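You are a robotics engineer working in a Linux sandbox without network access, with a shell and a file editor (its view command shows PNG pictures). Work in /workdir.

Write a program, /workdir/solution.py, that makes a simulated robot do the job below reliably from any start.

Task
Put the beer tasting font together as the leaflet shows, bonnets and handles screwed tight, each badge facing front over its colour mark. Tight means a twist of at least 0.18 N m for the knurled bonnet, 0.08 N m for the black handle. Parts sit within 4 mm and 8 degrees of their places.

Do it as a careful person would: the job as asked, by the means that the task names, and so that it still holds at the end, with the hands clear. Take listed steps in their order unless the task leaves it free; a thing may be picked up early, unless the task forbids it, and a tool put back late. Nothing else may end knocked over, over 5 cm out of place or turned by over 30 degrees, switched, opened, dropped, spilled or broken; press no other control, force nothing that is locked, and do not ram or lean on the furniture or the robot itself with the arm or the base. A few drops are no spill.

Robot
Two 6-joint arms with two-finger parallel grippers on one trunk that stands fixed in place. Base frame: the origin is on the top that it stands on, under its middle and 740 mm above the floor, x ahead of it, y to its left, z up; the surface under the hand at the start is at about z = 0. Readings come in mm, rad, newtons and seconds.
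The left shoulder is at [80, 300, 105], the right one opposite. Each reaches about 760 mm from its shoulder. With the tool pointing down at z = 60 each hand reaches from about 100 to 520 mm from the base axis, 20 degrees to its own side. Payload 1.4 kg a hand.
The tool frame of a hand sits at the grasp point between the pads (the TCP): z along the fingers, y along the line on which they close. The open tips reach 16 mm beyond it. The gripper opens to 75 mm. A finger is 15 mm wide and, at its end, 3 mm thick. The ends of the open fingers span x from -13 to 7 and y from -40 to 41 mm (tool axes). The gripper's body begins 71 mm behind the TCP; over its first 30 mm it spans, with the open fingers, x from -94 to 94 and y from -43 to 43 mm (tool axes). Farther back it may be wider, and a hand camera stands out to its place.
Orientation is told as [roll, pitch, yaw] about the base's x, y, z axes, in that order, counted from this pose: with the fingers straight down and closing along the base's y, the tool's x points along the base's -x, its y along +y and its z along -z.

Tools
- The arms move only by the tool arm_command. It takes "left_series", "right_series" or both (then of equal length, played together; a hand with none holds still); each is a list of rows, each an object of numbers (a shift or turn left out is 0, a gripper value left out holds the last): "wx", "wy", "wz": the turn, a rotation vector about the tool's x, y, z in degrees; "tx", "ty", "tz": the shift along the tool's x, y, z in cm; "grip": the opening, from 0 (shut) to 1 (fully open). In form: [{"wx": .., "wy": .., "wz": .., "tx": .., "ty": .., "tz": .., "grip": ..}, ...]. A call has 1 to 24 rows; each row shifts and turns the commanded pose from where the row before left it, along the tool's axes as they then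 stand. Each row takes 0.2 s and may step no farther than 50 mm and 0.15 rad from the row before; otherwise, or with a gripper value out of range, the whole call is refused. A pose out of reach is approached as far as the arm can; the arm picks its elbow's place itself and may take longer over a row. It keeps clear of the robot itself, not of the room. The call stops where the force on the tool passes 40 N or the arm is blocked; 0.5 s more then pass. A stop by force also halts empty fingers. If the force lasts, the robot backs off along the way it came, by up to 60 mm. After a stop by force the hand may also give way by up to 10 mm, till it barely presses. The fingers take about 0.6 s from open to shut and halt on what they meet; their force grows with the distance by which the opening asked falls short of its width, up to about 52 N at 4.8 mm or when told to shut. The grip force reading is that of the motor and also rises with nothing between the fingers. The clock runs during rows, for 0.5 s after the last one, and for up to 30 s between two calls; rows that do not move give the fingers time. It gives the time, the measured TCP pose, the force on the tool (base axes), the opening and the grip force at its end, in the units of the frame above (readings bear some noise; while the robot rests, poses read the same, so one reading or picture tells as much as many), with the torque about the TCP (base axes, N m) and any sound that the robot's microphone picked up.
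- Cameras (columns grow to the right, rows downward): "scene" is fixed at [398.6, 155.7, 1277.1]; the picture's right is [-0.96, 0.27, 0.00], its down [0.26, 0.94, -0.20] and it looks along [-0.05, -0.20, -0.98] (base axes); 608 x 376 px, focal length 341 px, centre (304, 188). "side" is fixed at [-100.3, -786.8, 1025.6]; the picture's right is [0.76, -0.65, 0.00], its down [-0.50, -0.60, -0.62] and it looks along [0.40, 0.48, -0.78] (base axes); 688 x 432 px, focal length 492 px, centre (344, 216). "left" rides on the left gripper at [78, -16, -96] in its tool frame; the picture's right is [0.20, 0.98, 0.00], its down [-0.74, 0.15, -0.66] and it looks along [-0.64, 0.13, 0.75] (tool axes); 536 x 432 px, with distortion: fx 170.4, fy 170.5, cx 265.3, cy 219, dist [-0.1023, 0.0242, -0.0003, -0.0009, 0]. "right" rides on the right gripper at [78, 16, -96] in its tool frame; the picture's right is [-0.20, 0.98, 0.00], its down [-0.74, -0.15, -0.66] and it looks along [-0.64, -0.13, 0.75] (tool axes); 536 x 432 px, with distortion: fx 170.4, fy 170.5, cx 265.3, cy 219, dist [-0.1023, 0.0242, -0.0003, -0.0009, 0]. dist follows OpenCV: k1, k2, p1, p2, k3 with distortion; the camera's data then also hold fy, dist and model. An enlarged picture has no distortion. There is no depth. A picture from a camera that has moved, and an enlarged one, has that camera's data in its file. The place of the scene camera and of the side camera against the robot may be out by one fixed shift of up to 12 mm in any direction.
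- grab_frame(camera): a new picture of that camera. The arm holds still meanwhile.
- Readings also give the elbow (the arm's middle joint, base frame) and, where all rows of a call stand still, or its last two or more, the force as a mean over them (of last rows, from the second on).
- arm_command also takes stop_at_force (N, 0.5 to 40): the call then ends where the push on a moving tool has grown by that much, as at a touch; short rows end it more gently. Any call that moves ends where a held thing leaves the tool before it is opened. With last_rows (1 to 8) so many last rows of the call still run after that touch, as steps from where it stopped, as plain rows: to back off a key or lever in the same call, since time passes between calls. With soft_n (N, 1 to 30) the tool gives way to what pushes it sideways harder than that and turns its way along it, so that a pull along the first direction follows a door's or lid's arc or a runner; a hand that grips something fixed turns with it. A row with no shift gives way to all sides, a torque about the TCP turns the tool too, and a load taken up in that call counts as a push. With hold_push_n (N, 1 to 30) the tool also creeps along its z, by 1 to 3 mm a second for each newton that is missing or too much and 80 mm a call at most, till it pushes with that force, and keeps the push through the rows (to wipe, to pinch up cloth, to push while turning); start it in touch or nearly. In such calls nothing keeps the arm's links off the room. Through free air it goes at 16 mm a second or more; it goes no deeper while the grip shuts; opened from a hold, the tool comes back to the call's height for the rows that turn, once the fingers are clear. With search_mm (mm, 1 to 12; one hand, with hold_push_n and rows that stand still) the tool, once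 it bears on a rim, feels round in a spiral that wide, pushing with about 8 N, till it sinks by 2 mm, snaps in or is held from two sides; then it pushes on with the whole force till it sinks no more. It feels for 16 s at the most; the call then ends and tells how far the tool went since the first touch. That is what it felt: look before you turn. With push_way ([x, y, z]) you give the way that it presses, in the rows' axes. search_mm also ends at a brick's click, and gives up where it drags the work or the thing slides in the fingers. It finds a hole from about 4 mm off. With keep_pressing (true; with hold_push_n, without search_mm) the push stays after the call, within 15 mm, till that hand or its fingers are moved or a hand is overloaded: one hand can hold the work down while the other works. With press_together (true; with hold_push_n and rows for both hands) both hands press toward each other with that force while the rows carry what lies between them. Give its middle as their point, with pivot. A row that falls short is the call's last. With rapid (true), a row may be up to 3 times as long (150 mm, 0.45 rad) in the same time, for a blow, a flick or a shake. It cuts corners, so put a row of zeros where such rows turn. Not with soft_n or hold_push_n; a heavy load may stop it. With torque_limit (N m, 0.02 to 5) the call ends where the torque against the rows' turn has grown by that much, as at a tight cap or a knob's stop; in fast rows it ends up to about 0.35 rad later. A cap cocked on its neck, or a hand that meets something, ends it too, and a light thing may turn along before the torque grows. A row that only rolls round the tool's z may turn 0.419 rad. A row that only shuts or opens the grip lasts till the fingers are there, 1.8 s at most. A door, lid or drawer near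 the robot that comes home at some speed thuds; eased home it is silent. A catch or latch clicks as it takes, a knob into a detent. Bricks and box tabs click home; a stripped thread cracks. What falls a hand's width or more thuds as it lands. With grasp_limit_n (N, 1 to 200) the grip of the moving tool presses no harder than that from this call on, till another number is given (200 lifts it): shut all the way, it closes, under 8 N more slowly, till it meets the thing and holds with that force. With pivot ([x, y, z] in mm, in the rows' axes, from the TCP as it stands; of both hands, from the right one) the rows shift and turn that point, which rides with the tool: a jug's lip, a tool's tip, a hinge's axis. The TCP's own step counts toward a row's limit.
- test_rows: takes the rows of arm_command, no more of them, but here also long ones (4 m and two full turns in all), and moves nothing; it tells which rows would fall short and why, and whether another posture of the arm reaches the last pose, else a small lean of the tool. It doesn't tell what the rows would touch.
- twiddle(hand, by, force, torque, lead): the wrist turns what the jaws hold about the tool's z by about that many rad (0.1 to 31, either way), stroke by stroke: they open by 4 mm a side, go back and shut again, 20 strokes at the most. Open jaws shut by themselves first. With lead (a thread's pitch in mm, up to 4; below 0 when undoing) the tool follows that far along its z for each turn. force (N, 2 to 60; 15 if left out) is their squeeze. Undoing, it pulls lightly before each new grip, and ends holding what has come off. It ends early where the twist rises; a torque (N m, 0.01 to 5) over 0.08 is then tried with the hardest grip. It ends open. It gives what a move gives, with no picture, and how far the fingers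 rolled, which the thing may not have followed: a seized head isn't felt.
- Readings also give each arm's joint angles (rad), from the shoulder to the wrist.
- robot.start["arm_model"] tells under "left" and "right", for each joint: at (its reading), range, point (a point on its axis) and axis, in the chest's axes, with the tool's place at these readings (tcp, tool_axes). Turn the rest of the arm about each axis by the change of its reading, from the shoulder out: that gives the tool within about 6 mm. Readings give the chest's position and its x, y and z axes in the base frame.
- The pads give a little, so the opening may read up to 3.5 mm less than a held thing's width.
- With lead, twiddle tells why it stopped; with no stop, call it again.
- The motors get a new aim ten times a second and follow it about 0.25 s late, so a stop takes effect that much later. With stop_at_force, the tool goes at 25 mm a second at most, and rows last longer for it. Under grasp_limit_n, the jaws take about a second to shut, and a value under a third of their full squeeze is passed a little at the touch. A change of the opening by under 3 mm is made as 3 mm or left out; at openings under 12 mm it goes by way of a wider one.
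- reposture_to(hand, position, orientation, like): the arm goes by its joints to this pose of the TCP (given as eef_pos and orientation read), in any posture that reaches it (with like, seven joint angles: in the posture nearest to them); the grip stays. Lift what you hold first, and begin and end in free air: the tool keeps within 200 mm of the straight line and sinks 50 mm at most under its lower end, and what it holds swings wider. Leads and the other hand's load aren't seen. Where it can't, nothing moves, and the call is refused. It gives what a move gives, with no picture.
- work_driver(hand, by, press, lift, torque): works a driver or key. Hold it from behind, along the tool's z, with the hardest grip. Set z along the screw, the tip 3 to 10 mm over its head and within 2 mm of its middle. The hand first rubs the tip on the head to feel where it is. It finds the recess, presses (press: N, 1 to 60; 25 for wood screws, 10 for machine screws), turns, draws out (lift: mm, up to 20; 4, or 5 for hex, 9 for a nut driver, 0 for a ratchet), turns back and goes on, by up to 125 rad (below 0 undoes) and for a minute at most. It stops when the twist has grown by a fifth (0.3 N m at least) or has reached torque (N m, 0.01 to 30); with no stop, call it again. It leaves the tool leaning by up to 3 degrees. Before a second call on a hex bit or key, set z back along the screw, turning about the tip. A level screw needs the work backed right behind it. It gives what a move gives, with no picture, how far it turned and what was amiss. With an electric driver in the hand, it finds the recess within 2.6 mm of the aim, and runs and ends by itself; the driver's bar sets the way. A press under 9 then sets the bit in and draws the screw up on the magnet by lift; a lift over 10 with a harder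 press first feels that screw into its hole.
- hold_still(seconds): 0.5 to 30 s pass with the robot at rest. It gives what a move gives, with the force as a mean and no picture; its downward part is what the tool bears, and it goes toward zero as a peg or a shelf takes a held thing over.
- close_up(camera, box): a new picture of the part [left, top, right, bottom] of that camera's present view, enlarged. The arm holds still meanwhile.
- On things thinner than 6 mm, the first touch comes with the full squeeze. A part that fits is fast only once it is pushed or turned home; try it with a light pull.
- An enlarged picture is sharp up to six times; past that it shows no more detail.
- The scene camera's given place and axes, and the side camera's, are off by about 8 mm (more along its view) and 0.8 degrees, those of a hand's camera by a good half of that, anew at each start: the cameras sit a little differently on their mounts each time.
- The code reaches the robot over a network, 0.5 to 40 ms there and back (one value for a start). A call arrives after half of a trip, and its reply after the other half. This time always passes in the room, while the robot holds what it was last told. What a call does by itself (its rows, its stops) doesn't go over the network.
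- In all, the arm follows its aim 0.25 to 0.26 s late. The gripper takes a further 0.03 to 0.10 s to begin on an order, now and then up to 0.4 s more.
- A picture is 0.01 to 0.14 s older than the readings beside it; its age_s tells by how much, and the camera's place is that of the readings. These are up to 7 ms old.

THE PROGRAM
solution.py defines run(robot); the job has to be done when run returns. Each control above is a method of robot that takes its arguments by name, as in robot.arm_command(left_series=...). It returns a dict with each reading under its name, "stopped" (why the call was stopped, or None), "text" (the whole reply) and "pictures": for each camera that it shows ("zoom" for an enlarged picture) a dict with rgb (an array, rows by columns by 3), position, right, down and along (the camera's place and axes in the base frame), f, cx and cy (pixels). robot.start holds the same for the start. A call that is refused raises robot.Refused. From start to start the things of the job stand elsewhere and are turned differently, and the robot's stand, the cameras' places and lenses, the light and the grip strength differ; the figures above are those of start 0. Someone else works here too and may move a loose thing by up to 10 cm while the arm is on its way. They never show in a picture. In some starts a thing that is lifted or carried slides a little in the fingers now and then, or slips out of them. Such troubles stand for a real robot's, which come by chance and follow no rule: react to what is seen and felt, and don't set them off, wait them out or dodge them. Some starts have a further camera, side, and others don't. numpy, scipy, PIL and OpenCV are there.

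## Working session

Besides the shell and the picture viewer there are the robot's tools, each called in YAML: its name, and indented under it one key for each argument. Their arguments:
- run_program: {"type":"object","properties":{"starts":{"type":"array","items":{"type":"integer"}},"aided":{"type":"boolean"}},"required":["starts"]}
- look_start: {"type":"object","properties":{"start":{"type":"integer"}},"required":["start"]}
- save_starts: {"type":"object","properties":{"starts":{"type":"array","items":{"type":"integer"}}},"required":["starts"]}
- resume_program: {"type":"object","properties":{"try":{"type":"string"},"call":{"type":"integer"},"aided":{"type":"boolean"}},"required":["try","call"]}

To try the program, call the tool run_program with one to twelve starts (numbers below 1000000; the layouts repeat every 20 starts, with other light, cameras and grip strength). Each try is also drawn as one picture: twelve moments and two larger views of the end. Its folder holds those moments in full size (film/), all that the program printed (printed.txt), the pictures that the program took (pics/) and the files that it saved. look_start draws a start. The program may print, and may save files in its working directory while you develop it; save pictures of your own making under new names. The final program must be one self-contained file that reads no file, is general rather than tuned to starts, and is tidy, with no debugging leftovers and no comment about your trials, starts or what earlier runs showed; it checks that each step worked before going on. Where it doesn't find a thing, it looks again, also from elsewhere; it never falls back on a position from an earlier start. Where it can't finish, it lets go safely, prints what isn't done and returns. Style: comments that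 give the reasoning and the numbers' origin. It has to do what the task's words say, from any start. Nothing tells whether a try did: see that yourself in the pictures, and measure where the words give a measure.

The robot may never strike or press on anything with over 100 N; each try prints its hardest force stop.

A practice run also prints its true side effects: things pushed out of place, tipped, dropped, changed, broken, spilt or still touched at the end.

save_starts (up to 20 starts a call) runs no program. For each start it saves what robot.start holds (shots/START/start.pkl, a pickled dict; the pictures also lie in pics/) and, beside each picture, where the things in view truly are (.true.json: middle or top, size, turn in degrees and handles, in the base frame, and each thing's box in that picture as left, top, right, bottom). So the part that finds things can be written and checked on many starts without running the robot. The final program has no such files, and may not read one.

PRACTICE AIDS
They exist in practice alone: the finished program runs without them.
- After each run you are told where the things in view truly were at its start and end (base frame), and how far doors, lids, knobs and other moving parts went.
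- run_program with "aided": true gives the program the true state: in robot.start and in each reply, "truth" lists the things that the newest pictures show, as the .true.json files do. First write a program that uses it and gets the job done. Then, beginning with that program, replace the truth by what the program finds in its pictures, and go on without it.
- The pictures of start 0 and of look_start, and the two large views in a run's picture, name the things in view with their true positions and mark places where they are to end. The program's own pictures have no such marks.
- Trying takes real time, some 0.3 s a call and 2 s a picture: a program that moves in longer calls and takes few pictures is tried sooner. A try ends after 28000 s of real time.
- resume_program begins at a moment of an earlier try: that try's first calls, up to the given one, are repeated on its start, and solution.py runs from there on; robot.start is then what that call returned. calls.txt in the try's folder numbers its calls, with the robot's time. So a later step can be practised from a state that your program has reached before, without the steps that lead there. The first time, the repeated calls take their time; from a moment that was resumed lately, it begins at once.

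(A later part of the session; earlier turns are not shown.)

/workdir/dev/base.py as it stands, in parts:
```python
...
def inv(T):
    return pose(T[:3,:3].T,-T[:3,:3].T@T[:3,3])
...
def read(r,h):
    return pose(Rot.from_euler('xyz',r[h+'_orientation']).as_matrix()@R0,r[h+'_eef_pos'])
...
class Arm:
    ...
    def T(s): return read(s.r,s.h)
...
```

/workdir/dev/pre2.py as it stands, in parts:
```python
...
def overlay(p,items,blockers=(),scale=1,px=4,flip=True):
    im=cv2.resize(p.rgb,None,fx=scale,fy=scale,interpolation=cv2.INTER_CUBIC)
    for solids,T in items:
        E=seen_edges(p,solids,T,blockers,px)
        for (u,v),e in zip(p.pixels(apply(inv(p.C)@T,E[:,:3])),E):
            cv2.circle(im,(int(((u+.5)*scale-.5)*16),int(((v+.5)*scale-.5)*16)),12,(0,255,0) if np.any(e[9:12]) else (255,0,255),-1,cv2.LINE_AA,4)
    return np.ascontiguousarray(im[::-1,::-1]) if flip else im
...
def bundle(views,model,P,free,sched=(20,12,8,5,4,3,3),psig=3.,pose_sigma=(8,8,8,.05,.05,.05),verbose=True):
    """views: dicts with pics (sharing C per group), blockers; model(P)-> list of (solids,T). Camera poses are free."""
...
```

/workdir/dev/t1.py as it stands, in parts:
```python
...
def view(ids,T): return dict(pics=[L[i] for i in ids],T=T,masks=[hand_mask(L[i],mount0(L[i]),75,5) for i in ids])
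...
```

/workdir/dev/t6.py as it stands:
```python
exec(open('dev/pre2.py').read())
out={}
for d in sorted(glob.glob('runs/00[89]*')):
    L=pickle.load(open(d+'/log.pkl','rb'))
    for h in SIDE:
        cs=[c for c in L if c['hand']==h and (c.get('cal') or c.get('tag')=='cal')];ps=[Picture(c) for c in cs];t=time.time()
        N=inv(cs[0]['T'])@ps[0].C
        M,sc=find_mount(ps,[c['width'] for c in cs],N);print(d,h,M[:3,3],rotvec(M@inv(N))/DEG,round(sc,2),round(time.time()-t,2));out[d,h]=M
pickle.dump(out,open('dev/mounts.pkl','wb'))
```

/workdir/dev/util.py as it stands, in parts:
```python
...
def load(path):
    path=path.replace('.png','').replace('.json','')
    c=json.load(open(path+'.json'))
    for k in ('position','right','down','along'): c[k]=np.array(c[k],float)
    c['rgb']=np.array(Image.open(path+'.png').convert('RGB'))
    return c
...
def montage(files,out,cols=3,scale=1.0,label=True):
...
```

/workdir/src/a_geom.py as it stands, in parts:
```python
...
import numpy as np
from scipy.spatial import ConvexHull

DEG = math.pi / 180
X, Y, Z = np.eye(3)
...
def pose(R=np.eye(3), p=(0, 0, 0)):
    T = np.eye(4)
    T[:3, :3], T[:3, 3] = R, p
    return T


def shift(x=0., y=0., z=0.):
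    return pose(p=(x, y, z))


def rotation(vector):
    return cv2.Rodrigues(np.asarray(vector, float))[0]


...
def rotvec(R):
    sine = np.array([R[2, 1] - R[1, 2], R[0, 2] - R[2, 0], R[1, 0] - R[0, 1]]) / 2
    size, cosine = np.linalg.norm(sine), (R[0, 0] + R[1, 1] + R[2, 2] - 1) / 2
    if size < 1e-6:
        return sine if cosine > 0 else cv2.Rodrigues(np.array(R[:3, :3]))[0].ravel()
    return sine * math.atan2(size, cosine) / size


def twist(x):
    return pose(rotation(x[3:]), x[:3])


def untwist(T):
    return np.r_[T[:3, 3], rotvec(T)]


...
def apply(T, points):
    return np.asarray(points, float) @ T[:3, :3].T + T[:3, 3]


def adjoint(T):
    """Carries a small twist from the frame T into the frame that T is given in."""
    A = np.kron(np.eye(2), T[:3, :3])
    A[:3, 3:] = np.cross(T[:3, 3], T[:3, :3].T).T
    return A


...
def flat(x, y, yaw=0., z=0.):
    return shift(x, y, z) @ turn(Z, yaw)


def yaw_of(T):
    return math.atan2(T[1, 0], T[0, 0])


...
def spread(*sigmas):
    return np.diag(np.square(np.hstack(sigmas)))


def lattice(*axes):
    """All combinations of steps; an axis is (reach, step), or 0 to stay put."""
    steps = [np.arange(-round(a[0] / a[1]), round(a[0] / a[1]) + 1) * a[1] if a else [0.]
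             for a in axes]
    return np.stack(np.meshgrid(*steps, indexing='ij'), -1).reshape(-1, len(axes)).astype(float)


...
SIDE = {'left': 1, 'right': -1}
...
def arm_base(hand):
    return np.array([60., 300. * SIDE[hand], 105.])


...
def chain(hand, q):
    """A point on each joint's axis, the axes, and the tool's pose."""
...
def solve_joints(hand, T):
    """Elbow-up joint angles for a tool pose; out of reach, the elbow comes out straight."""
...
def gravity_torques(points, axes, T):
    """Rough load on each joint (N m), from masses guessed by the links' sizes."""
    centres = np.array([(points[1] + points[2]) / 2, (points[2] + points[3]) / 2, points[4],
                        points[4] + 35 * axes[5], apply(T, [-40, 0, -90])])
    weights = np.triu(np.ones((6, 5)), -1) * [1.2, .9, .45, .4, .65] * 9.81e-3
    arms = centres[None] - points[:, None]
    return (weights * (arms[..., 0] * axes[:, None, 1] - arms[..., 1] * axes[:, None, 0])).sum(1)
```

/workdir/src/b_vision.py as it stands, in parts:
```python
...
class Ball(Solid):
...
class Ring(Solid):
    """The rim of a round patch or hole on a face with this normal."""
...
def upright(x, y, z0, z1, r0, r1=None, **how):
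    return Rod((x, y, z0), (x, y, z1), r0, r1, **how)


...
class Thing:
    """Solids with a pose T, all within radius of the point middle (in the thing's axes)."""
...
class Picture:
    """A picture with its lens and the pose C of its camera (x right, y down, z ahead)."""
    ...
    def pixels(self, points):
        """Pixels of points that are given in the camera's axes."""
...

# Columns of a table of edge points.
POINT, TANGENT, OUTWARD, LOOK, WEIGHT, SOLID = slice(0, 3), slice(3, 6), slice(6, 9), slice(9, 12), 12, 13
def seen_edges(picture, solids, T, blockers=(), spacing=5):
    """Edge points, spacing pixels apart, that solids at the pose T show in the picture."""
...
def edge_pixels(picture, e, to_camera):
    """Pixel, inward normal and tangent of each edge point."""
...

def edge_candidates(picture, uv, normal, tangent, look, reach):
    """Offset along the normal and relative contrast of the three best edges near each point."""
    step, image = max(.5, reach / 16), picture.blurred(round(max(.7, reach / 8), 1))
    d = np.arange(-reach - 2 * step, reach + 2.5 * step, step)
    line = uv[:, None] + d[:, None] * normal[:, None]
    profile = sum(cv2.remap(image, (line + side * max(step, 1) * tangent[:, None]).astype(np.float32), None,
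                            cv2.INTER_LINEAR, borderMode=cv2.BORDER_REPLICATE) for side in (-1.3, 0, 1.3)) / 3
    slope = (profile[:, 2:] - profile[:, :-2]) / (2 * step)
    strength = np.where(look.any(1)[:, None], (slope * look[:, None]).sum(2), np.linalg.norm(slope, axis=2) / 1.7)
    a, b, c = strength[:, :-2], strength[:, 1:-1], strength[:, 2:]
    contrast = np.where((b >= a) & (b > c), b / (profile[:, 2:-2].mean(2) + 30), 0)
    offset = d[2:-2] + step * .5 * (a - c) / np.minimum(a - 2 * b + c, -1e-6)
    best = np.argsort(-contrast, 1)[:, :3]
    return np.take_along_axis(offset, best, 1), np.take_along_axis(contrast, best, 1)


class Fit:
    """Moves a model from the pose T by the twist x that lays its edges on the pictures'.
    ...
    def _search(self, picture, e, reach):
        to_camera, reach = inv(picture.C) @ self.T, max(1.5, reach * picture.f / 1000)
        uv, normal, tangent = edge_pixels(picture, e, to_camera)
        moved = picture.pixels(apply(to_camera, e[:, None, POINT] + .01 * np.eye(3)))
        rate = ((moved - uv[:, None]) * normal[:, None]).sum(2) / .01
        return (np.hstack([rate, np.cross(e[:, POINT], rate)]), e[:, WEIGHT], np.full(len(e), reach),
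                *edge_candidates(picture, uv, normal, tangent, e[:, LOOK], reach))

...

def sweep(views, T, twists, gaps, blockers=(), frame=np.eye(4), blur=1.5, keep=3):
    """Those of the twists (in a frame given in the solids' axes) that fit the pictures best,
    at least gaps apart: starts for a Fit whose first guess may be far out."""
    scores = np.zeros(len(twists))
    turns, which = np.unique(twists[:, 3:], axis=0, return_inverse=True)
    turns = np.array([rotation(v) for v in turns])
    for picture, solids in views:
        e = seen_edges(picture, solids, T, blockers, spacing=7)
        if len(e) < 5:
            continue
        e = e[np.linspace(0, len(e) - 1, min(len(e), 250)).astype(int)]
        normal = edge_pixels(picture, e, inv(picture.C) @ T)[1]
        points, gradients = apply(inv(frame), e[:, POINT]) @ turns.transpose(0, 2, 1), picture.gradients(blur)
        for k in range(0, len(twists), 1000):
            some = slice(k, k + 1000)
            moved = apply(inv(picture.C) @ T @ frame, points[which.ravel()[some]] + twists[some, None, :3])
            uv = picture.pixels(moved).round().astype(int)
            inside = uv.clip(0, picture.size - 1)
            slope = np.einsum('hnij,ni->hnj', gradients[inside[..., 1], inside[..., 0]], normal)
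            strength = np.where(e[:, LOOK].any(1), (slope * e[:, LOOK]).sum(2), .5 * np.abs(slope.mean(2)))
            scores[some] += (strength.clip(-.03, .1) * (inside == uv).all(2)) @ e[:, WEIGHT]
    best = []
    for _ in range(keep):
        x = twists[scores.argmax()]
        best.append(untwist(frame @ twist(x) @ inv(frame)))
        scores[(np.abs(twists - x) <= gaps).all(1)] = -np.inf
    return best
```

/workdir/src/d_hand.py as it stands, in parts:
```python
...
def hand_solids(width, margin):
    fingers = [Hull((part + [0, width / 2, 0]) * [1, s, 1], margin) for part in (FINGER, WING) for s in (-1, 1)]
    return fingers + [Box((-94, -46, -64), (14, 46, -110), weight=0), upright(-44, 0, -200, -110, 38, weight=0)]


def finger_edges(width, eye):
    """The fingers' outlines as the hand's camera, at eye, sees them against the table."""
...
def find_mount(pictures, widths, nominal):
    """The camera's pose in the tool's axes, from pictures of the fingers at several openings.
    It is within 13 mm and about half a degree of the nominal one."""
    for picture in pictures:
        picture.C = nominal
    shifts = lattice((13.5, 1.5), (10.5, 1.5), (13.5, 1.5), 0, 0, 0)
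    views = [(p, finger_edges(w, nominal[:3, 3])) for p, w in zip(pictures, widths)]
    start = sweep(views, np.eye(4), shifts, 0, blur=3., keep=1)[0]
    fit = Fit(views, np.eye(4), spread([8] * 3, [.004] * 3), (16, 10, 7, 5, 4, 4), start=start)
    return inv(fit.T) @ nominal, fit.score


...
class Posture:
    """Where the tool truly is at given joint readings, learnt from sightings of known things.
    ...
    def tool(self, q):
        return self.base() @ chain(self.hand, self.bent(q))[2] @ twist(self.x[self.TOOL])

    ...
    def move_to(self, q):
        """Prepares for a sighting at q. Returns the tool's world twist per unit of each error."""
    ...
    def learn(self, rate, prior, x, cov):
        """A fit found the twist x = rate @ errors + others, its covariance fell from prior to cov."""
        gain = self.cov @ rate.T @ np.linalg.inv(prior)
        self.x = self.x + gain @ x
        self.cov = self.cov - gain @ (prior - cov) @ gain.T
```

```bash
cd /workdir; cat > dev/pm.py <<'EOF'
RED,BLUE,YELLOW=(1.,0.,0.),(0.,0.,1.),(.6,.6,0.)
P0=dict(px0=-194.7,px1=51.2,py=147.5,pz=4.,fx0=-82.3,fx1=-77.,fz=12.7,fy0=135.8,fy1=140.9,fxe=-133.3,colr=27.4,flr=43.,flz=8.,barz=163.8,barr=26.5,bary=135.,
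 sx=7.3,sy=14.5,sz1=208.6,my=12.2,mz0=194.4,mz1=205.9,pitch=95.,tx=-89.7,tz=191.5,tr=10.9,tbz=178.,tbr=13.2,tb0=148.,bore=7.5,shr=9.,shz=160.6,nutr=15.,nutx=-33.,
 spx=-113.,spr=5.5,spz0=105.,spz1=135.,spx2=-100.,spz2=155.,
 AX=432.,AY=100.,AA=3.6,ax=110.,ay0=-66.7,ay1=63.,az=10.,bx=100.8,by0=-60.9,by1=-30.5,bz=21.8,wr=10.6,wz0=18.,wz1=23.,wi=5.,pedr=7.,pinr=3.9,ballr=7.,ballz=30.,pinz=75.,piny=-45.,bor=15.6,boz=26.,boi=5.,boy=45.,
 HX=338.,HY=-400.,HA=.8,hx=108.,hy0=-62.,hy1=60.,kx=7.1,ky=14.3,kz=25.,ky0=-28.,hy=45.,her=8.2,hez=22.,hr1=13.2,hz1=77.,hr2=11.,hz2=83.,hr3=5.,hz3=85.,bdr=29.,bdz=57.,bx0=-4.,bx1=4.,ring=25.,
 TX=361.,TY=325.,TA=136.,tl=135.,tw=28.,th=22.,GX=372.,GY=-618.,GA=-114.,gl=135.,gw=28.,gz0=6.,gz1=14.,gil=125.,giw=20.,FX=447.3,FY=-151.1,FA=0.)
def font_m(P):
    g=type('o',(),P)
    S=[Box((g.px0,-g.py,0),(g.px1,g.py,g.pz),ANY,.5,Z),Box((g.fx0,-g.fy1,g.pz),(g.fx1,g.fy1,g.fz),DARK)]
    S+=[Box((g.fxe,s*g.fy0,g.pz),(g.fx0,s*g.fy1,g.fz),DARK) for s in (-1,1)]
    S+=[upright(0,0,16,g.barz,g.colr,look=WARM,ends=(None,None)),upright(0,0,g.pz,g.flz,g.flr,look=WARM,sides=False,weight=.5),Rod((0,-g.bary,g.barz),(0,g.bary,g.barz),g.barr,look=WARM)]
    for k,col in ((1,YELLOW),(0,BLUE),(-1,RED)):
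        y=k*g.pitch
        S+=[Box((-g.sx,y-g.sy,186),(g.sx,y+g.sy,g.sz1),DARK),Box((-g.sx-.3,y-g.my,g.mz0),(-g.sx,y+g.my,g.mz1),col,face=-X),
            upright(g.tx,y,g.tbz,g.tz,g.tr,ends=(None,FLAT_END)),upright(g.tx,y,g.tb0,g.tbz,g.tbr,ends=(None,None)),
            Rod((g.tx,y,g.shz),(g.nutx,y,g.shz),g.shr,ends=(None,None),weight=.5),Rod((g.nutx,y,g.shz),(-15,y,g.shz),g.nutr,weight=0),
            upright(g.spx,y,g.spz0,g.spz1,g.spr,ends=(FLAT_END,None),weight=.5),Rod((g.spx,y,g.spz1),(g.spx2,y,g.spz2),g.spr,ends=(None,None),weight=.3)]
    return S,flat(g.FX,g.FY,g.FA*DEG)
def parts_m(P):
    g=type('o',(),P)
    S=[Box((-g.ax,g.ay0,0),(g.ax,g.ay1,g.az),WARM),Box((-g.bx,g.by0,g.az),(g.bx,g.by1,g.bz),ANY)]
    for k in (-1,0,1):
        x=75*k
        S+=[upright(x,0,g.wz0,g.wz1,g.wr,look=WHITE),Ring((x,0,g.wz1),Z,g.wi,(0,0,-1),.5),upright(x,0,g.az,g.wz0,g.pedr,look=DARK,weight=.3,ends=(None,None)),
            Ball((x,g.piny,g.ballz),g.ballr),upright(x,g.piny,g.ballz,g.pinz,g.pinr,ends=(None,None))]
        if k: S+=[upright(x,g.boy,g.az,g.boz,g.bor,ends=(None,FLAT_END)),Ring((x,g.boy,g.boz),Z,g.boi,DARK)]
    return S,flat(g.AX,g.AY,g.AA*DEG)
def hb_m(P):
    g=type('o',(),P)
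    S=[Box((-g.hx,g.hy0,0),(g.hx,g.hy1,g.az),WARM)]
    for k,col in ((-1,(1,-1,0)),(0,(0,1,-1)),(1,(-1,0,1))):
        x=75*k;pr=[(g.hez,g.her),(g.hz1,g.hr1),(g.hz2,g.hr2),(g.hz3,g.hr3)];sl=[(b[1]-a[1])/(b[0]-a[0]) for a,b in zip(pr,pr[1:])]
        S+=[Box((x-g.kx,g.ky0-g.ky,g.az),(x+g.kx,g.ky0+g.ky,g.kz),ANY),upright(x,g.hy,g.az,g.hez,g.her,look=(1,-.5,-.5),ends=(FLAT_END,FLAT_END),weight=.5)]
        S+=[upright(x,g.hy,a[0],b[0],a[1],b[1],look=DARK,ends=(None,e)) for a,b,e in zip(pr,pr[1:],sl[1:]+[-99.])]
        S+=[Rod((x+g.bx0,g.ky0,g.bdz),(x+g.bx1,g.ky0,g.bdz),g.bdr,weight=0),Ring((x+g.bx0,g.ky0,g.bdz),-X,g.bdr,col),Rod((x+g.bx0,g.ky0,g.bdz),(x+g.bx1,g.ky0,g.bdz),g.bdr-.01,look=DARK,ends=(None,FLAT_END),sides=False,weight=.5)]
    return S,flat(g.HX,g.HY,g.HA*DEG)
def tray_m(P):
    g=type('o',(),P);return [Box((-g.tl,-g.tw,0),(g.tl,g.tw,g.th),DARK)],flat(g.TX,g.TY,g.TA*DEG)
def grid_m(P):
    g=type('o',(),P);return [Box((-g.gl,-g.gw,g.gz0),(g.gl,g.gw,g.gz1)),Box((-g.gil,-g.giw,g.gz1),(g.gil,g.giw,g.gz1+.01),DARK,face=Z)],flat(g.GX,g.GY,g.GA*DEG)
def world_m(P): return [f(P) for f in (font_m,parts_m,hb_m,tray_m,grid_m)]
def fix(post,M,q,pics,S,T,hand,coarse=False,Tcov=None):
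    J=post.move_to(q);C=post.tool(q)@M
    for p in pics: p.C=C
    bl=[Thing('',hand,(0,0,0),1e3,post.tool(q))]
    rate=-adjoint(inv(T))@J;prior=rate@post.cov@rate.T+spread([.1]*3,[.0005]*3)+(0 if Tcov is None else Tcov);V=[(p,S) for p in pics];starts=[None];re=(14,10,7,5,4)
    if coarse: starts=sweep(V[:1],T,lattice(0,0,0,(8*DEG,DEG),(8*DEG,DEG),(6*DEG,2*DEG)),2.5*DEG,bl,inv(T)@C,2.);re=(50,35,20,12,8,5,4)
    f=max([Fit(V,T,prior,re,bl,s) for s in starts],key=lambda f:f.hits)
    post.learn(rate,prior,f.x,f.cov);C=T@inv(f.T)@C
    for p in pics: p.C=C
    return f
EOF
cat > dev/t7.py <<'EOF'
exec(open('dev/pre2.py').read());exec(open('dev/pm.py').read())
Ms=pickle.load(open('dev/mounts.pkl','rb'));S,T=font_m(P0);views=[];posts={}
for d in sorted(glob.glob('runs/008*')):
    L=pickle.load(open(d+'/log.pkl','rb'))
    for h in SIDE:
        post=Posture(h);M=Ms[d,h];V=[c for c in L if c['hand']==h and 'n' in c];log=[];t=time.time()
        for k,(a,b) in enumerate(zip(V[::2],V[1::2])):
            pics=[Picture(a),Picture(b)];q=solve_joints(h,a['T']);hand=hand_solids(a['width'],2.5)
            if k<2: fix(post,M,q,pics,S,T,hand,True)
            T0=post.tool(q);f=fix(post,M,q,pics,S,T,hand);T1=post.tool(q);log.append((f.score,*(T1-T0)[:3,3],*rotvec(T1@inv(T0))/DEG))
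            for p in pics: p.cache={}
            if k%3==0 and d[-2:] in('t0','20') or k%6==1: views.append(dict(pics=pics,hand=hand,M=M))
        log=np.array(log);print(d,h,log[:,0].min().round(2),log[4:,1:].std(0),post.x[:6]/DEG,post.x[6:9],round(time.time()-t));posts[d,h]=post.__dict__
L=pickle.load(open('runs/009_start0/log.pkl','rb'));V=[c for c in L if c['tag'] in('hb','grid','tray')]
for a,b in zip(V[::2],V[1::2]):
    h=a['hand'];post=Posture(h);post.__dict__.update(posts['runs/008_start0',h]);M=Ms['runs/008_start0',h];C=post.tool(solve_joints(h,a['T']))@M
    views.append(dict(pics=[Picture(a,C),Picture(b,C)],hand=hand_solids(a['width'],2.5),M=M,tag=a['tag'],sigma=(1,1,1,.004,.004,.004)))
pickle.dump((views,posts),open('dev/views.pkl','wb'));print(len(views))
EOF
python dev/t7.py
```

```text
runs/008_start0 left 0.59 [1.06 0.54 0.74 0.15 0.15 0.16] [-0.53 -0.42 -0.09  2.41 -0.14  2.95] [18.87 -1.23 -6.76] 2
runs/008_start0 right 0.33 [0.59 0.56 0.61 0.27 0.15 0.17] [-0.14  0.44  0.42  1.44 -2.65 -1.74] [14.92 -5.32 -0.92] 3
runs/008_start20 left 0.46 [0.79 0.69 0.7  0.17 0.18 0.17] [ 0.12 -0.04  0.31  1.62 -0.23  2.72] [15.51 -3.83 -2.34] 2
runs/008_start20 right 0.41 [0.74 0.78 0.85 0.32 0.17 0.19] [ 0.1   0.57  0.24  1.52 -2.59 -2.24] [14.61 -5.86 -0.34] 3
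runs/008_start40 left 0.51 [0.83 0.55 0.83 0.18 0.16 0.15] [-0.21 -0.18 -0.44  2.52 -0.16  3.21] [16.62 -3.32 -7.2 ] 3
runs/008_start40 right 0.49 [0.55 0.86 0.77 0.31 0.13 0.18] [-0.1   0.6   0.19  1.46 -2.6  -1.83] [14.5  -5.26  0.64] 3
runs/008_start60 left 0.55 [0.89 0.46 0.73 0.19 0.13 0.13] [-0.24 -0.33 -0.13  2.45 -0.22  2.72] [17.77 -3.39 -5.66] 2
runs/008_start60 right 0.44 [0.6  0.75 0.72 0.33 0.16 0.15] [-0.11  0.6   0.36  1.46 -2.64 -1.8 ] [14.06 -5.55 -0.82] 2
77
```

```bash
cd /workdir; cat > dev/t8.py <<'EOF'
exec(open('dev/pre2.py').read());exec(open('dev/pm.py').read())
views,posts=pickle.load(open('dev/views.pkl','rb'));P=dict(P0);t=time.time()
V9=[v for v in views if 'tag' in v];V8=[v for v in views if 'tag' not in v]
def shown(v,S,T): return sum(len(seen_edges(p,S,T,[Thing('',v['hand'],(0,0,0),1e3,p.C@inv(v['M']))])) for p in v['pics'])
for v in V8: v['sigma']=(1,1,1,.004,.004,.004)
for m,keys,tag in ((parts_m,'A',None),(hb_m,'H','hb'),(tray_m,'T','tray'),(grid_m,'G','grid')):
    S,T=m(P);vs=[v for v in V9 if v['tag']==tag] or sorted(V8,key=lambda v:-shown(v,S,T))[:5];VV=[(p,S) for v in vs for p in v['pics'][:1]]
    x=sweep(VV,T,lattice((20,2),(20,2),0,0,0,(3*DEG,DEG)),0,keep=1)[0];f=Fit(VV,T,spread(5,5,.01,1e-4,1e-4,.03),(25,15,10,8),start=x)
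    P[keys+'X'],P[keys+'Y'],P[keys+'A']=f.T[0,3],f.T[1,3],yaw_of(f.T)/DEG;print(keys,f.T[:2,3],yaw_of(f.T)/DEG,f.score)
V=V9+sorted(V8,key=lambda v:-shown(v,*parts_m(P)))[:10]+V8[::5]
V=list({id(v):v for v in V}.values())
free=[k for k in P if k not in('pitch','FX','FY','FA','az','pinz','nutr','nutx','tb0','tbz','bore','ky0','wz0')]
P=bundle(V,world_m,P,free,sched=(14,9,6,4,3,3))
print(time.time()-t)
for v in V:
    for p in v['pics']: p.cache={}
pickle.dump((P,V),open('dev/ba4.pkl','wb'))
EOF
python dev/t8.py
```

```text
A [433.99  98.16] 3.505574216491848 0.4295471046380561
H [ 339.18 -400.75] 1.2633880345697315 0.24434135271052007
T [358.99 316.61] 135.57534426630207 0.41072596154432767
G [ 390.67 -624.18] -114.09647423262952 0.24865289644718566
median px 0.32 px0=-195.51 px1=54.04(0.4) py=148.81 pz=3.46 fx0=-80.66 fx1=-75.41 fz=12.44 fy0=136.70 fy1=141.65 fxe=-132.02 colr=27.13 flr=43.11 flz=8.80 barz=165.16 barr=26.44 bary=132.23 sx=7.51 sy=14.40 sz1=209.95 my=12.15 mz0=195.92 mz1=207.41 tx=-89.86 tz=192.67 tr=11.03 tbr=13.49 shr=7.95 shz=161.48 spx=-111.65 spr=5.67 spz0=107.01 spz1=138.75(1.1) spx2=-100.86(3.3) spz2=155.55(5.1) AX=433.96 AY=98.70 AA=3.72 ax=104.66(0.3) ay0=-67.27(0.3) ay1=58.03(0.5) bx=102.02(0.5) by0=-63.03(0.3) by1=-31.53(0.3) bz=18.30 wr=10.28 wz1=18.66 wi=4.08(0.7) pedr=4.80(2.2) pinr=3.69 ballr=4.88 ballz=28.79(0.5) piny=-44.81 bor=15.72(0.4) boz=28.63(0.5) boi=3.43(1.7) boy=44.16(0.6) HX=340.62 HY=-400.11 HA=0.70 hx=108.32 hy0=-63.38 hy1=61.98 kx=7.28 ky=13.93 kz=24.69 hy=43.98 her=9.24 hez=21.17(0.4) hr1=13.41 hz1=72.27(0.5) hr2=6.88(0.6) hz2=84.45(0.6) hr3=5.05(5.7) hz3=85.44(1.1) bdr=28.27 bdz=53.04 bx0=-3.14 bx1=2.94 ring=25.00(6.0) TX=358.63(0.6) TY=316.25(0.7) TA=136.06 tl=132.90(0.6) tw=26.34 th=20.04 GX=393.43(1.1) GY=-626.70(0.9) GA=-114.86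 gl=133.04(0.8) gw=25.99(0.9) gz0=5.74(0.4) gz1=11.92(0.4) gil=124.55(0.9) giw=18.36(0.9)
115.62593483924866
```

```bash
cd /workdir; sed -i 's/FX=447.3,/FZ=3.5,FX=447.3,/; s/return S,flat(g.FX,g.FY,g.FA\*DEG)/return S,flat(g.FX,g.FY,g.FA*DEG,g.FZ)/; s/Box((g.px0,-g.py,0),(g.px1,g.py,g.pz),ANY,.5,Z)/Box((g.px0,-g.py,-g.FZ),(g.px1,g.py,g.pz),ANY,.5)/' dev/pm.py; python dev/t7.py | cut -c1-150; sed -i 's/(25,15,10,8),start=x)/(25,15,10,8),start=x);globals().setdefault("ov",[]).append(overlay(VV[1][0],[(S,f.T)]))/; s/^V=V9+/montage(ov,"pics\/m1.png",2);sys.exit() if len(sys.argv)>1 else 0\nV=V9+/' dev/t8.py; python dev/t8.py 1
```

```text
runs/008_start0 left 0.51 [1.18 0.63 0.47 0.13 0.23 0.19] [ 0.16 -0.31  0.44  1.57 -0.18  2.53] [16.47 -4.06  0.06] 2
runs/008_start0 right 0.65 [0.54 0.53 0.71 0.27 0.15 0.17] [-0.24  0.51  0.31  1.66 -2.7  -1.75] [14.89 -5.13  1.63] 2
runs/008_start20 left 0.44 [0.9  0.57 0.58 0.18 0.2  0.18] [ 0.2   0.22 -0.13  1.89 -0.15  2.7 ] [15.55 -2.84 -0.15] 3
runs/008_start20 right 0.31 [0.76 0.75 0.6  0.33 0.19 0.19] [-0.04  0.53  0.46  1.42 -2.6  -2.2 ] [13.88 -5.37  2.98] 2
runs/008_start40 left 0.4 [0.76 0.51 0.64 0.16 0.15 0.17] [ 0.12 -0.22  0.13  1.55  0.    2.97] [16.18 -3.78 -0.58] 2
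runs/008_start40 right 0.41 [0.7  0.73 0.74 0.36 0.16 0.15] [-0.19  0.53  0.95  0.84 -2.61 -1.84] [13.57 -5.44  5.25] 2
runs/008_start60 left 0.55 [0.93 0.49 0.7  0.2  0.14 0.13] [-0.16 -0.46 -0.06  2.35 -0.3   2.75] [17.04 -4.29 -2.47] 2
runs/008_start60 right 0.45 [0.56 0.73 0.69 0.33 0.16 0.15] [-0.2   0.61  0.19  1.65 -2.66 -1.8 ] [14.01 -5.38  1.63] 2
77
A [432.66  98.24] 4.507677212737117 0.586543513724855
H [ 338.36 -401.14] 0.6083785647328988 0.3389623455493658
T [366.86 321.01] 135.91597912737015 0.42203582530240424
G [ 385.59 -622.43] -114.68722651706892 0.3421544431675534
```

View /workdir/pics/m1.png

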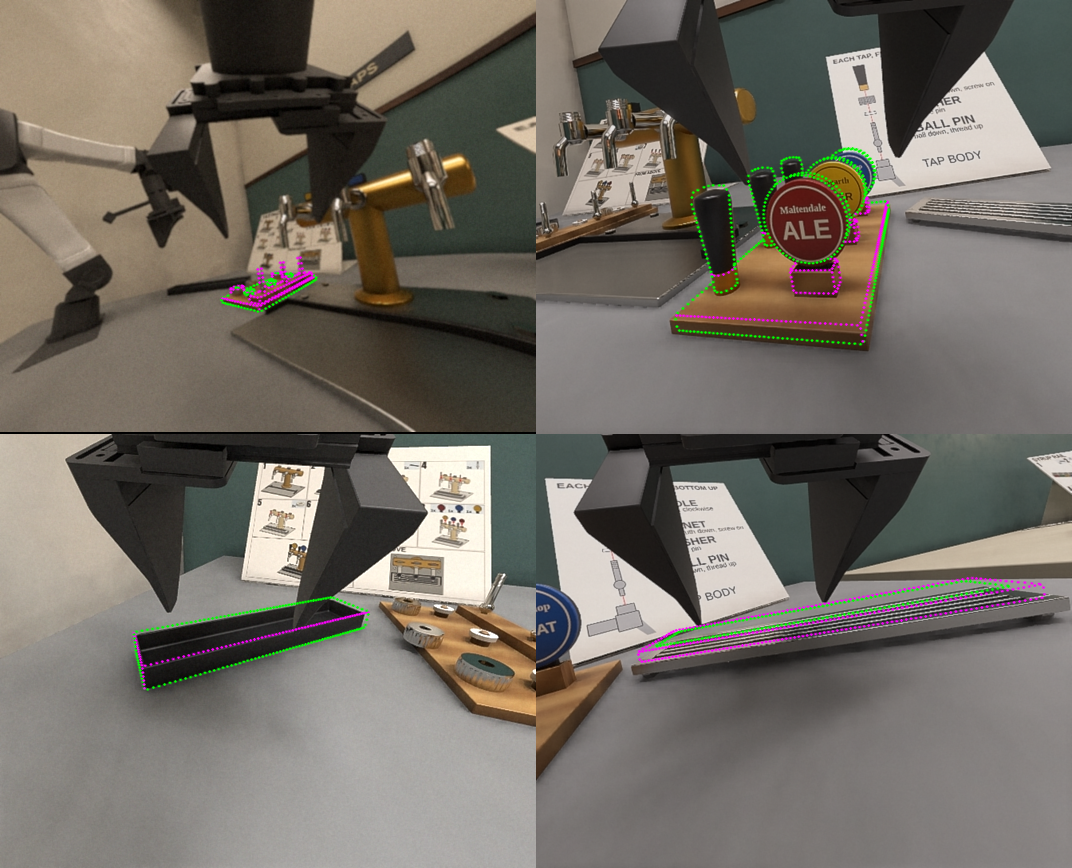

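```bash
cd /workdir; python - <<'EOF'
s=open('/workdir/src/b_vision.py').read()
i=s.index('def sweep(')
s=s[:i]+'''def search(views, T, prior, blockers=(), budget=3000, keep=3):
    """The best Fit, begun from those of many trial poses whose edges match best.

    The trials fill the prior out to 2.7 sigma, most densely where the pictures change most.
    A narrow picture joins the trials only if no wider one from its camera is there."""
    root, seen = np.linalg.cholesky(prior), []
    for picture, solids in views:
        if not any(p.C is picture.C and p.f < picture.f for p, _ in views):
            e = seen_edges(picture, solids, T, blockers)
            e = e[np.linspace(0, len(e) - 1, min(len(e), 200)).astype(int)]
            if len(e) > 4:
                uv, normal, _ = edge_pixels(picture, e, inv(picture.C) @ T)
                seen.append((picture, e, normal, edge_rates(picture, e, inv(picture.C) @ T, uv, normal)))
    if not seen:
        return Fit(views, T, prior, (FINE_REACH,), blockers)
    rates = np.concatenate([rate * 1000 / picture.f for picture, _, _, rate in seen]) @ root
    squares, ways = np.linalg.eigh(rates.T @ rates / len(rates))
    motion, step = np.sqrt(squares.clip(min=1e-9)), max(3., 1500 / max(p.f for p, *_ in seen))
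    while np.prod(2 * np.floor(2.7 * motion / step) + 1) > 2 * budget:
        step *= 1.1
    trials = lattice(*[(math.floor(2.7 * m / step), 1) for m in motion])
    trials = trials[np.linalg.norm(trials * step / motion, axis=1) < 2.9]
    twists = (trials * step / motion) @ (root @ ways).T
    scores = sum(edge_scores(*view[:3], T, twists, step) for view in seen)
    reaches, fits = np.geomspace(2.5 * step, FINE_REACH, 6), []
    while len(fits) < keep and np.isfinite(scores.max()):
        fits.append(Fit(views, T, prior, reaches, blockers, twists[scores.argmax()]))
        scores[np.abs(trials - trials[scores.argmax()]).max(1) < 2] = -np.inf
    return max(fits, key=lambda fit: fit.hits)


def edge_scores(picture, e, normal, T, twists, step):
    """For each twist, the contrast across the edge points, in a picture blurred to the step."""
    gradients = picture.gradients(round(max(1., .7 * step * picture.f / 1000), 1))
    scores = []
    for some in np.array_split(twists, len(twists) // 1000 + 1):
        moved = e[:, POINT] @ Rotation.from_rotvec(some[:, 3:]).as_matrix().transpose(0, 2, 1) + some[:, None, :3]
        uv = picture.pixels(apply(inv(picture.C) @ T, moved)).round().astype(int)
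        inside = uv.clip(0, picture.size - 1)
        slope = np.einsum('hnij,ni->hnj', gradients[inside[..., 1], inside[..., 0]], normal)
        strength = np.where(e[:, LOOK].any(1), (slope * e[:, LOOK]).sum(2), .5 * np.abs(slope.mean(2)))
        scores.append((strength.clip(-.03, .1) * (inside == uv).all(2)) @ e[:, WEIGHT])
    return np.concatenate(scores)
'''
s=s.replace('''        moved = picture.pixels(apply(to_camera, e[:, None, POINT] + .01 * np.eye(3)))
        rate = ((moved - uv[:, None]) * normal[:, None]).sum(2) / .01
        return (np.hstack([rate, np.cross(e[:, POINT], rate)]), e[:, WEIGHT], np.full(len(e), reach),''','''        return (edge_rates(picture, e, to_camera, uv, normal), e[:, WEIGHT], np.full(len(e), reach),''')
s=s.replace('''def edge_candidates(''','''def edge_rates(picture, e, to_camera, uv, normal):
    """Pixels that each edge point moves along its normal, per unit of a twist of the model."""
    moved = picture.pixels(apply(to_camera, e[:, None, POINT] + .01 * np.eye(3)))
    rate = ((moved - uv[:, None]) * normal[:, None]).sum(2) / .01
    return np.hstack([rate, np.cross(e[:, POINT], rate)])


def edge_candidates(''')
s=s.replace('''# Columns of a table''','''FINE_REACH = 4.     # mrad: half a millimetre at the fingers, about how true the models are
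# Columns of a table''')
open('/workdir/src/b_vision.py','w').write(s)
s=open('/workdir/src/a_geom.py').read()
s=s.replace("from scipy.spatial import ConvexHull\n","from scipy.spatial import ConvexHull\nfrom scipy.spatial.transform import Rotation\n")
open('/workdir/src/a_geom.py','w').write(s)
s=open('/workdir/src/d_hand.py').read()
a=s.index("    for picture in pictures:\n        picture.C = nominal");b=s.index("    return inv(fit.T) @ nominal")
s=s[:a]+'''    for picture in pictures:
        picture.C = nominal
    views = [(p, finger_edges(w, nominal[:3, 3])) for p, w in zip(pictures, widths)]
    fit = search(views, np.eye(4), spread([5.5] * 3, [.003] * 3))
'''+s[b:]
s=s.replace("    for picture in pictures:\n        picture.C = nominal\n","    for picture in pictures:\n        picture.C = nominal.copy()\n")
open('/workdir/src/d_hand.py','w').write(s)
s=open('/workdir/dev/pm.py').read()
s=s[:s.index('def fix(')]+'''def fix(post,M,q,pics,S,T,hand,Tcov=np.zeros((6,6)),others=()):
    J=post.move_to(q);C=post.tool(q)@M
    for p in pics: p.C=C
    bl=[Thing('',hand,(0,0,0),1e3,post.tool(q))]+list(others)
    rate=-adjoint(inv(T))@J;prior=rate@post.cov@rate.T+spread([.2]*3,[.001]*3)+Tcov;V=[(p,S) for p in pics]
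    f=search(V,T,prior,bl)
    post.learn(rate,prior,f.x,f.cov);f.W=T@twist(Tcov@np.linalg.solve(prior,f.x));C=f.W@inv(f.T)@C
    for p in pics: p.C=C
    return f
'''
open('/workdir/dev/pm.py','w').write(s)
s=open('/workdir/dev/t7.py').read()
s=s.replace("if k<2: fix(post,M,q,pics,S,T,hand,True)","if k<2: fix(post,M,q,pics,S,T,hand)")
a=s.index("for a,b in zip(V[::2],V[1::2]):\n    h=a")
s=s[:a]+'''W={'hb':hb_m(P0),'grid':grid_m(P0),'tray':tray_m(P0)};W={k:list(v) for k,v in W.items()};PO={};ov=[]
for h in SIDE: PO[h]=Posture(h);PO[h].__dict__.update(posts['runs/008_start0',h])
for a,b in zip(V[::2],V[1::2]):
    h=a['hand'];post=PO[h];M=Ms['runs/008_start0',h];pics=[Picture(a),Picture(b)];hand=hand_solids(a['width'],2.5);q=solve_joints(h,a['T']);T0=post.tool(q)
    f=fix(post,M,q,pics,*W[a['tag']],hand,spread(6,6,1.5,.004,.004,.02));W[a['tag']][1]=f.W=flat(*f.W[:2,3],yaw_of(f.W))
    print(a['tag'],round(f.score,2),f.W[:2,3],round(yaw_of(f.W)/DEG,1),(post.tool(q)-T0)[:3,3],rotvec(post.tool(q)@inv(T0))/DEG)
    ov.append(overlay(pics[0],[(W[a['tag']][0],pics[0].C@inv(T0@M)@f.T)]))
    for p in pics: p.cache={}
    views.append(dict(pics=pics,hand=hand,M=M,tag=a['tag'],W=f.W))
montage(ov[:12],'pics/m1.png',4,.7)
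pickle.dump((views,posts),open('dev/views.pkl','wb'));print(len(views))
'''
s=s.replace("pics[0].C@inv(T0@M)@f.T","f.W")
open('/workdir/dev/t7.py','w').write(s)
EOF
python dev/t6.py; python dev/t7.py | cut -c1-150
```

```text
runs/008_start0 left [ 85.48 -13.96 -98.9 ] [0.06 0.08 0.15] 0.68 0.55
runs/008_start0 right [  82.91   16.87 -101.99] [-0.44  0.09 -0.15] 0.65 0.44
runs/008_start20 left [ 74.12 -14.15 -92.22] [0.5  0.08 0.26] 0.65 0.72
runs/008_start20 right [  86.42   19.16 -100.28] [-0.16  0.02 -0.26] 0.53 0.59
runs/008_start40 left [ 79.49 -13.54 -91.1 ] [ 0.03  0.03 -0.17] 0.57 0.64
runs/008_start40 right [ 81.65  17.5  -99.33] [-0.39  0.08 -0.18] 0.62 0.53
runs/008_start60 left [ 75.   -15.34 -91.45] [0.51 0.07 0.15] 0.68 0.59
runs/008_start60 right [ 85.97  15.41 -99.09] [-0.39  0.03 -0.24] 0.67 0.51
runs/009_start0 left [ 85.44 -13.99 -98.96] [0.05 0.09 0.16] 0.68 0.6
runs/009_start0 right [  82.9   16.9 -102. ] [-0.45  0.07 -0.1 ] 0.65 0.58
runs/008_start0 left 0.53 [0.98 0.57 0.56 0.13 0.16 0.19] [ 0.24 -0.32  0.44  1.76 -0.24  2.45] [16.15 -4.49 -0.47] 5
runs/008_start0 right 0.66 [0.46 0.5  0.68 0.25 0.12 0.16] [-0.39  0.49  0.32  1.61 -2.73 -1.83] [14.32 -4.3   1.79] 4
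runs/008_start20 left 0.44 [0.72 0.63 0.83 0.17 0.14 0.17] [ 0.18 -0.08  0.39  1.69 -0.33  2.49] [15.24 -4.03 -0.29] 5
runs/008_start20 right 0.6 [0.64 0.51 0.72 0.24 0.15 0.18] [-0.23  0.53  0.19  1.67 -2.66 -2.38] [14.05 -4.19  2.2 ] 5
runs/008_start40 left 0.49 [0.91 0.64 0.71 0.16 0.18 0.17] [ 0.18 -0.29  0.15  1.96 -0.17  2.84] [16.36 -4.17 -1.68] 5
runs/008_start40 right 0.67 [0.44 0.57 0.55 0.25 0.11 0.17] [-0.4   0.46  0.4   1.56 -2.7  -1.79] [14.42 -3.82  2.91] 4
runs/008_start60 left 0.56 [0.89 0.46 0.7  0.2  0.1  0.14] [ 0.06 -0.31 -0.09  2.47 -0.32  2.72] [15.87 -5.34 -2.67] 5
runs/008_start60 right 0.59 [0.5  0.47 0.62 0.26 0.15 0.14] [-0.41  0.53  0.39  1.64 -2.73 -1.86] [14.07 -4.24  1.71] 4
tray 0.67 [370.72 323.54] 135.8 [0.17 0.33 1.21] [ 0.23 -0.2   0.04]
tray 0.84 [373.55 326.83] 135.7 [0.85 0.59 1.53] [ 0.3  -0.35 -0.  ]
tray 0.85 [373.79 326.93] 135.6 [0.17 0.34 0.46] [ 0.15 -0.07  0.  ]
tray 0.82 [370.9  323.66] 135.8 [0.11 0.09 1.1 ] [ 0.06 -0.09  0.04]
hb 0.5 [ 337.32 -400.21] 1.0 [ 0.15  0.17 -0.05] [ 0.07 -0.05  0.01]
hb 0.44 [ 339.32 -401.93] 1.1 [ 0.29 -0.32  0.8 ] [-0.15 -0.14 -0.01]
hb 0.46 [ 341.02 -400.17] 0.9 [-0.25  0.21 -0.09] [ 0.13  0.12 -0.07]
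hb 0.43 [ 340.25 -401.05] 1.0 [0.16 0.36 1.84] [-0.04 -0.27 -0.05]
hb 0.4 [ 341.2  -402.95] 0.9 [ 0.95 -0.26  0.79] [-0.1  -0.37  0.03]
grid 0.69 [ 375.5  -620.68] -114.4 [ 0.14 -0.2   2.58] [-0.25 -0.3  -0.01]
grid 0.65 [ 378.01 -622.14] -113.6 [ 0.13 -0.64  1.25] [-0.21 -0.11 -0.02]
grid 0.65 [ 377.41 -619.52] -114.1 [ 0.76 -0.21  1.48] [-0.07 -0.3   0.  ]
grid 0.63 [ 371.25 -629.22] -114.3 [0.42 0.51 0.88] [ 0.05 -0.04  0.02]
77
```

```bash
cd /workdir; cat > dev/t9.py <<'EOF'
exec(open('dev/pre2.py').read());exec(open('dev/pm.py').read())
from scipy.optimize import least_squares
Ms=pickle.load(open('dev/mounts.pkl','rb'));S,T=font_m(P0)
views,posts=pickle.load(open('dev/views.pkl','rb'))
if not os.path.exists('dev/raw.pkl') or len(sys.argv)>1:
  raw={}
  for d in sorted(glob.glob('runs/008*')):
    L=pickle.load(open(d+'/log.pkl','rb'))
    for h in SIDE:
        post=Posture(h);post.__dict__.update(posts[d,h]);M=Ms[d,h];V=[c for c in L if c['hand']==h and 'n' in c];raw[d,h]=[]
        for a,b in zip(V[::2],V[1::2]):
            q=solve_joints(h,a['T']);C=post.tool(q)@M;pics=[Picture(a,C),Picture(b,C)];A=adjoint(inv(T)@C)
            f=Fit([(p,S) for p in pics],T,A@spread([6]*3,[.03]*3)@A.T,(14,10,7,5,4,4),[Thing('',hand_solids(75,2.5),(0,0,0),1e3,post.tool(q))])
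            raw[d,h].append((q,inv(f.T)@C,f.cov,f.score))
  pickle.dump(raw,open('dev/raw.pkl','wb'))
raw=pickle.load(open('dev/raw.pkl','rb'))
for s in (.99,1,1.01,1.02,1.03):
    tot=[];xs=[]
    for (d,h),R in raw.items():
        post=Posture(h);M=Ms[d,h];Ts=T@shift(0,0,(s-1)*3.5)
        for k,(q,C,cov,sc) in enumerate(R[:2]+R):
            C=C.copy();C[:3,3]*=s;J=post.move_to(q);rate=-adjoint(inv(Ts))@J;S0=rate@post.cov@rate.T;Rn=cov*2+spread([.2]*3,[.001]*3)
            x=untwist(inv(Ts)@post.tool(q)@M@inv(C));K=post.cov@rate.T@np.linalg.inv(S0+Rn);post.x=post.x+K@x;post.cov=post.cov-K@rate@post.cov
            if k>3: tot.append(x@np.linalg.solve(S0+Rn,x))
        xs.append(post.x[6:12]*[1,1,1,57,57,57])
    print(s,np.mean(tot),np.median(tot),np.mean(xs[::2],0),np.mean(xs[1::2],0))
EOF
python dev/t9.py
```

```text
0.99 14.047721335617172 9.155336406379083 [19.11 -5.69 -6.68  0.18 -1.17  0.01] [16.81 -2.42 -1.02 -0.11 -1.51  0.07]
1 12.670410212285573 8.344149173664075 [16.38 -4.35 -2.05  0.02 -1.24 -0.11] [14.22 -3.51  2.78 -0.04 -1.6  -0.  ]
1.01 13.47240453042624 9.119112676915776 [13.73 -2.91  2.52 -0.13 -1.32 -0.2 ] [11.54 -4.51  6.53  0.04 -1.69 -0.06]
1.02 16.41289978957253 12.767491410838304 [11.17 -1.36  7.04 -0.28 -1.4  -0.28] [ 8.78 -5.4  10.21  0.11 -1.77 -0.1 ]
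1.03 21.452146117885604 17.663739248084113 [ 8.71  0.32 11.5  -0.43 -1.47 -0.34] [ 5.94 -6.19 13.83  0.18 -1.86 -0.11]
```

```bash
cd /workdir; cat > dev/t10.py <<'EOF'
exec(open('dev/pre2.py').read());exec(open('dev/pm.py').read())
Ms=pickle.load(open('dev/mounts.pkl','rb'));S,T=font_m(P0);raw=pickle.load(open('dev/raw.pkl','rb'))
def fr(h,q):
    R,p,out=np.eye(3),arm_base(h),[]
    for a,ax,l in zip(q,JOINT_AXES,LINKS):
        R=R@rotation(ax*a);out.append(pose(R,p));p=p+R@l
    return out,pose(R,p)
def feats(h,q,s):
    F,Tt=fr(h,q);pts,ax,_=chain(h,q);J=np.hstack([np.cross(pts,ax),ax]).T;g=gravity_torques(pts,ax,Tt)
    B=[J*[.015,.015,.02,.04,.04,.05],adjoint(shift(400,0,0))*[12,12,6,s['br'],s['br'],.015],adjoint(Tt)*([s['tt']]*3+[.008]*3),J*g*np.array([0,.002,.003,.01,.01,0])*s['g']]
    B+=[adjoint(f)*([s['lt']]*3+[s['lr']]*3) for f in F[:5]]
    B+=[J*(q-[0,.3,1.5,.5,0,0])*s['gain'],J*np.sin(2*q)*s['h2'],J*np.cos(2*q)*s['h2'],J*np.sin(q)*s['h1'],J*np.cos(q)*s['h1'],J*np.tanh(g/.15)*s['bl']]
    return np.hstack(B),J
def ll(s,show=False):
    tot=0;xs=[]
    for (d,h),R in raw.items():
        M=Ms[d,h];F=[];y=[];N=[]
        for q,C,cov,sc in R:
            f,J=feats(h,q,s);A=adjoint(inv(T));F.append(A@f);y.append(untwist(C@inv(inv(T)@chain(h,q)[2]@M)))
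            Jn=A@J*np.array([1,1,1,1.5,1.5,1.5])*s['n'];Ac=adjoint(shift(-60,0,120));N.append(cov*s['c']+Ac@spread([s['mt']]*3,[s['mr']]*3)@Ac.T+Jn@Jn.T)
        from scipy.linalg import block_diag
        F=np.vstack(F);y=np.concatenate(y);K=F@F.T+block_diag(*N);a=np.linalg.solve(K,y);tot+=y@a+np.linalg.slogdet(K)[1];xs.append(F.T@a)
    if show:
        for x in xs: print(x[:6]*[.015,.015,.02,.04,.04,.05]/DEG,x[6:9]*[12,12,6],x[9:11]*s['br']/DEG,x[12:15]*s['tt'],x[19:23]*[2,3,10,10]*s['g'],x[54:60]*s['gain']*100,x[-6:]*s['bl']/DEG)
    return tot
s=dict(br=.01,tt=1.,g=1.,lt=.3,lr=.002,gain=.002,h2=.001,h1=.002,bl=.002,n=.002,c=2.,mt=.2,mr=.001)
best=ll(s)
for it in range(3):
    for k in s:
        for f in (2,.5) if it<2 else (1.4,.7):
            while True:
                t={**s,k:s[k]*f};v=ll(t)
                if v<best-1: best,s=v,t
                else: break
    print(round(best),{k:round(v,4) for k,v in s.items()})
ll(s,True)
EOF
time python dev/t10.py
```

```text
-4081 {'br': 0.02, 'tt': 2.0, 'g': 0.25, 'lt': 1.2, 'lr': 0.002, 'gain': 0.0005, 'h2': 0.0005, 'h1': 0.0005, 'bl': 0.002, 'n': 0.002, 'c': 8.0, 'mt': 0.2, 'mr': 0.0005}
-4255 {'br': 0.02, 'tt': 1.0, 'g': 0.25, 'lt': 1.2, 'lr': 0.001, 'gain': 0.0005, 'h2': 0.0003, 'h1': 0.0005, 'bl': 0.002, 'n': 0.001, 'c': 16.0, 'mt': 0.2, 'mr': 0.0003}
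-4289 {'br': 0.02, 'tt': 1.0, 'g': 0.49, 'lt': 0.84, 'lr': 0.001, 'gain': 0.0005, 'h2': 0.0003, 'h1': 0.0005, 'bl': 0.0028, 'n': 0.001, 'c': 11.2, 'mt': 0.392, 'mr': 0.0003}
[ 0.07  0.26  0.32  2.45 -0.06  2.61] [15.23 -5.6  -0.57] [-0.15 -1.27] [-1.07 -0.73 -0.63] [ 0.9   0.08  1.98 -0.89] [-0.  0.  0. -0.  0.  0.] [ 0.    0.01  0.01  0.02 -0.15  0.  ]
[-0.53  0.28  0.13  1.76 -2.84 -1.81] [15.01 -3.75  3.97] [-0.07 -1.72] [-1.57 -0.55 -0.02] [1.4  1.89 1.95 0.09] [-0.01  0.   -0.   -0.01 -0.   -0.  ] [0.   0.13 0.   0.01 0.1  0.  ]
[ 0.18  0.6   0.04  2.89 -0.02  2.69] [13.24 -5.78 -1.95] [-0.29 -1.43] [-0.83 -0.56 -1.15] [ 0.49 -0.29  0.91  0.61] [ 0.01  0.    0.   -0.    0.    0.  ] [ 0.    0.02  0.    0.02 -0.14 -0.  ]
[-0.53  0.33 -0.17  1.99 -2.75 -2.45] [14.45 -3.61  3.08] [-0.1  -1.67] [-1.59 -0.48 -0.32] [ 1.57  2.12  0.76 -0.14] [-0.03  0.    0.   -0.01 -0.    0.  ] [ 0.    0.11 -0.    0.01  0.17 -0.  ]
[ 0.1   0.44  0.15  2.46 -0.03  2.92] [12.35 -5.22 -0.19] [-0.18 -1.34] [-1.02 -0.61 -0.47] [ 0.59  0.03  3.84 -0.25] [ 0.    0.    0.01 -0.01  0.    0.  ] [ 0.    0.02  0.    0.02 -0.12 -0.  ]
[-0.52  0.16  0.28  1.82 -2.85 -1.73] [14.87 -3.73  3.88] [-0.06 -1.72] [-1.7  -0.4  -0.02] [ 1.29  1.45  2.57 -2.  ] [-0.  0. -0. -0. -0. -0.] [ 0.    0.16  0.01  0.01  0.15 -0.  ]
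[ 0.16  0.56  0.34  2.34 -0.16  2.65] [12.97 -6.2   2.21] [-0.29 -1.49] [-1.18 -0.1  -0.22] [ 0.63 -0.13  3.18 -1.34] [ 0.    0.   -0.01 -0.01  0.   -0.01] [ 0.    0.02  0.01  0.02 -0.16 -0.01]
[-0.51  0.29  0.19  1.87 -2.77 -1.91] [14.73 -3.65  3.95] [-0.05 -1.68] [-1.47 -0.42 -0.08] [ 1.1   1.37  1.49 -1.96] [-0.01  0.   -0.01 -0.01  0.   -0.01] [0.   0.18 0.   0.01 0.16 0.  ]
real	0m16.616s
user	0m32.681s
sys	0m0.047s
```

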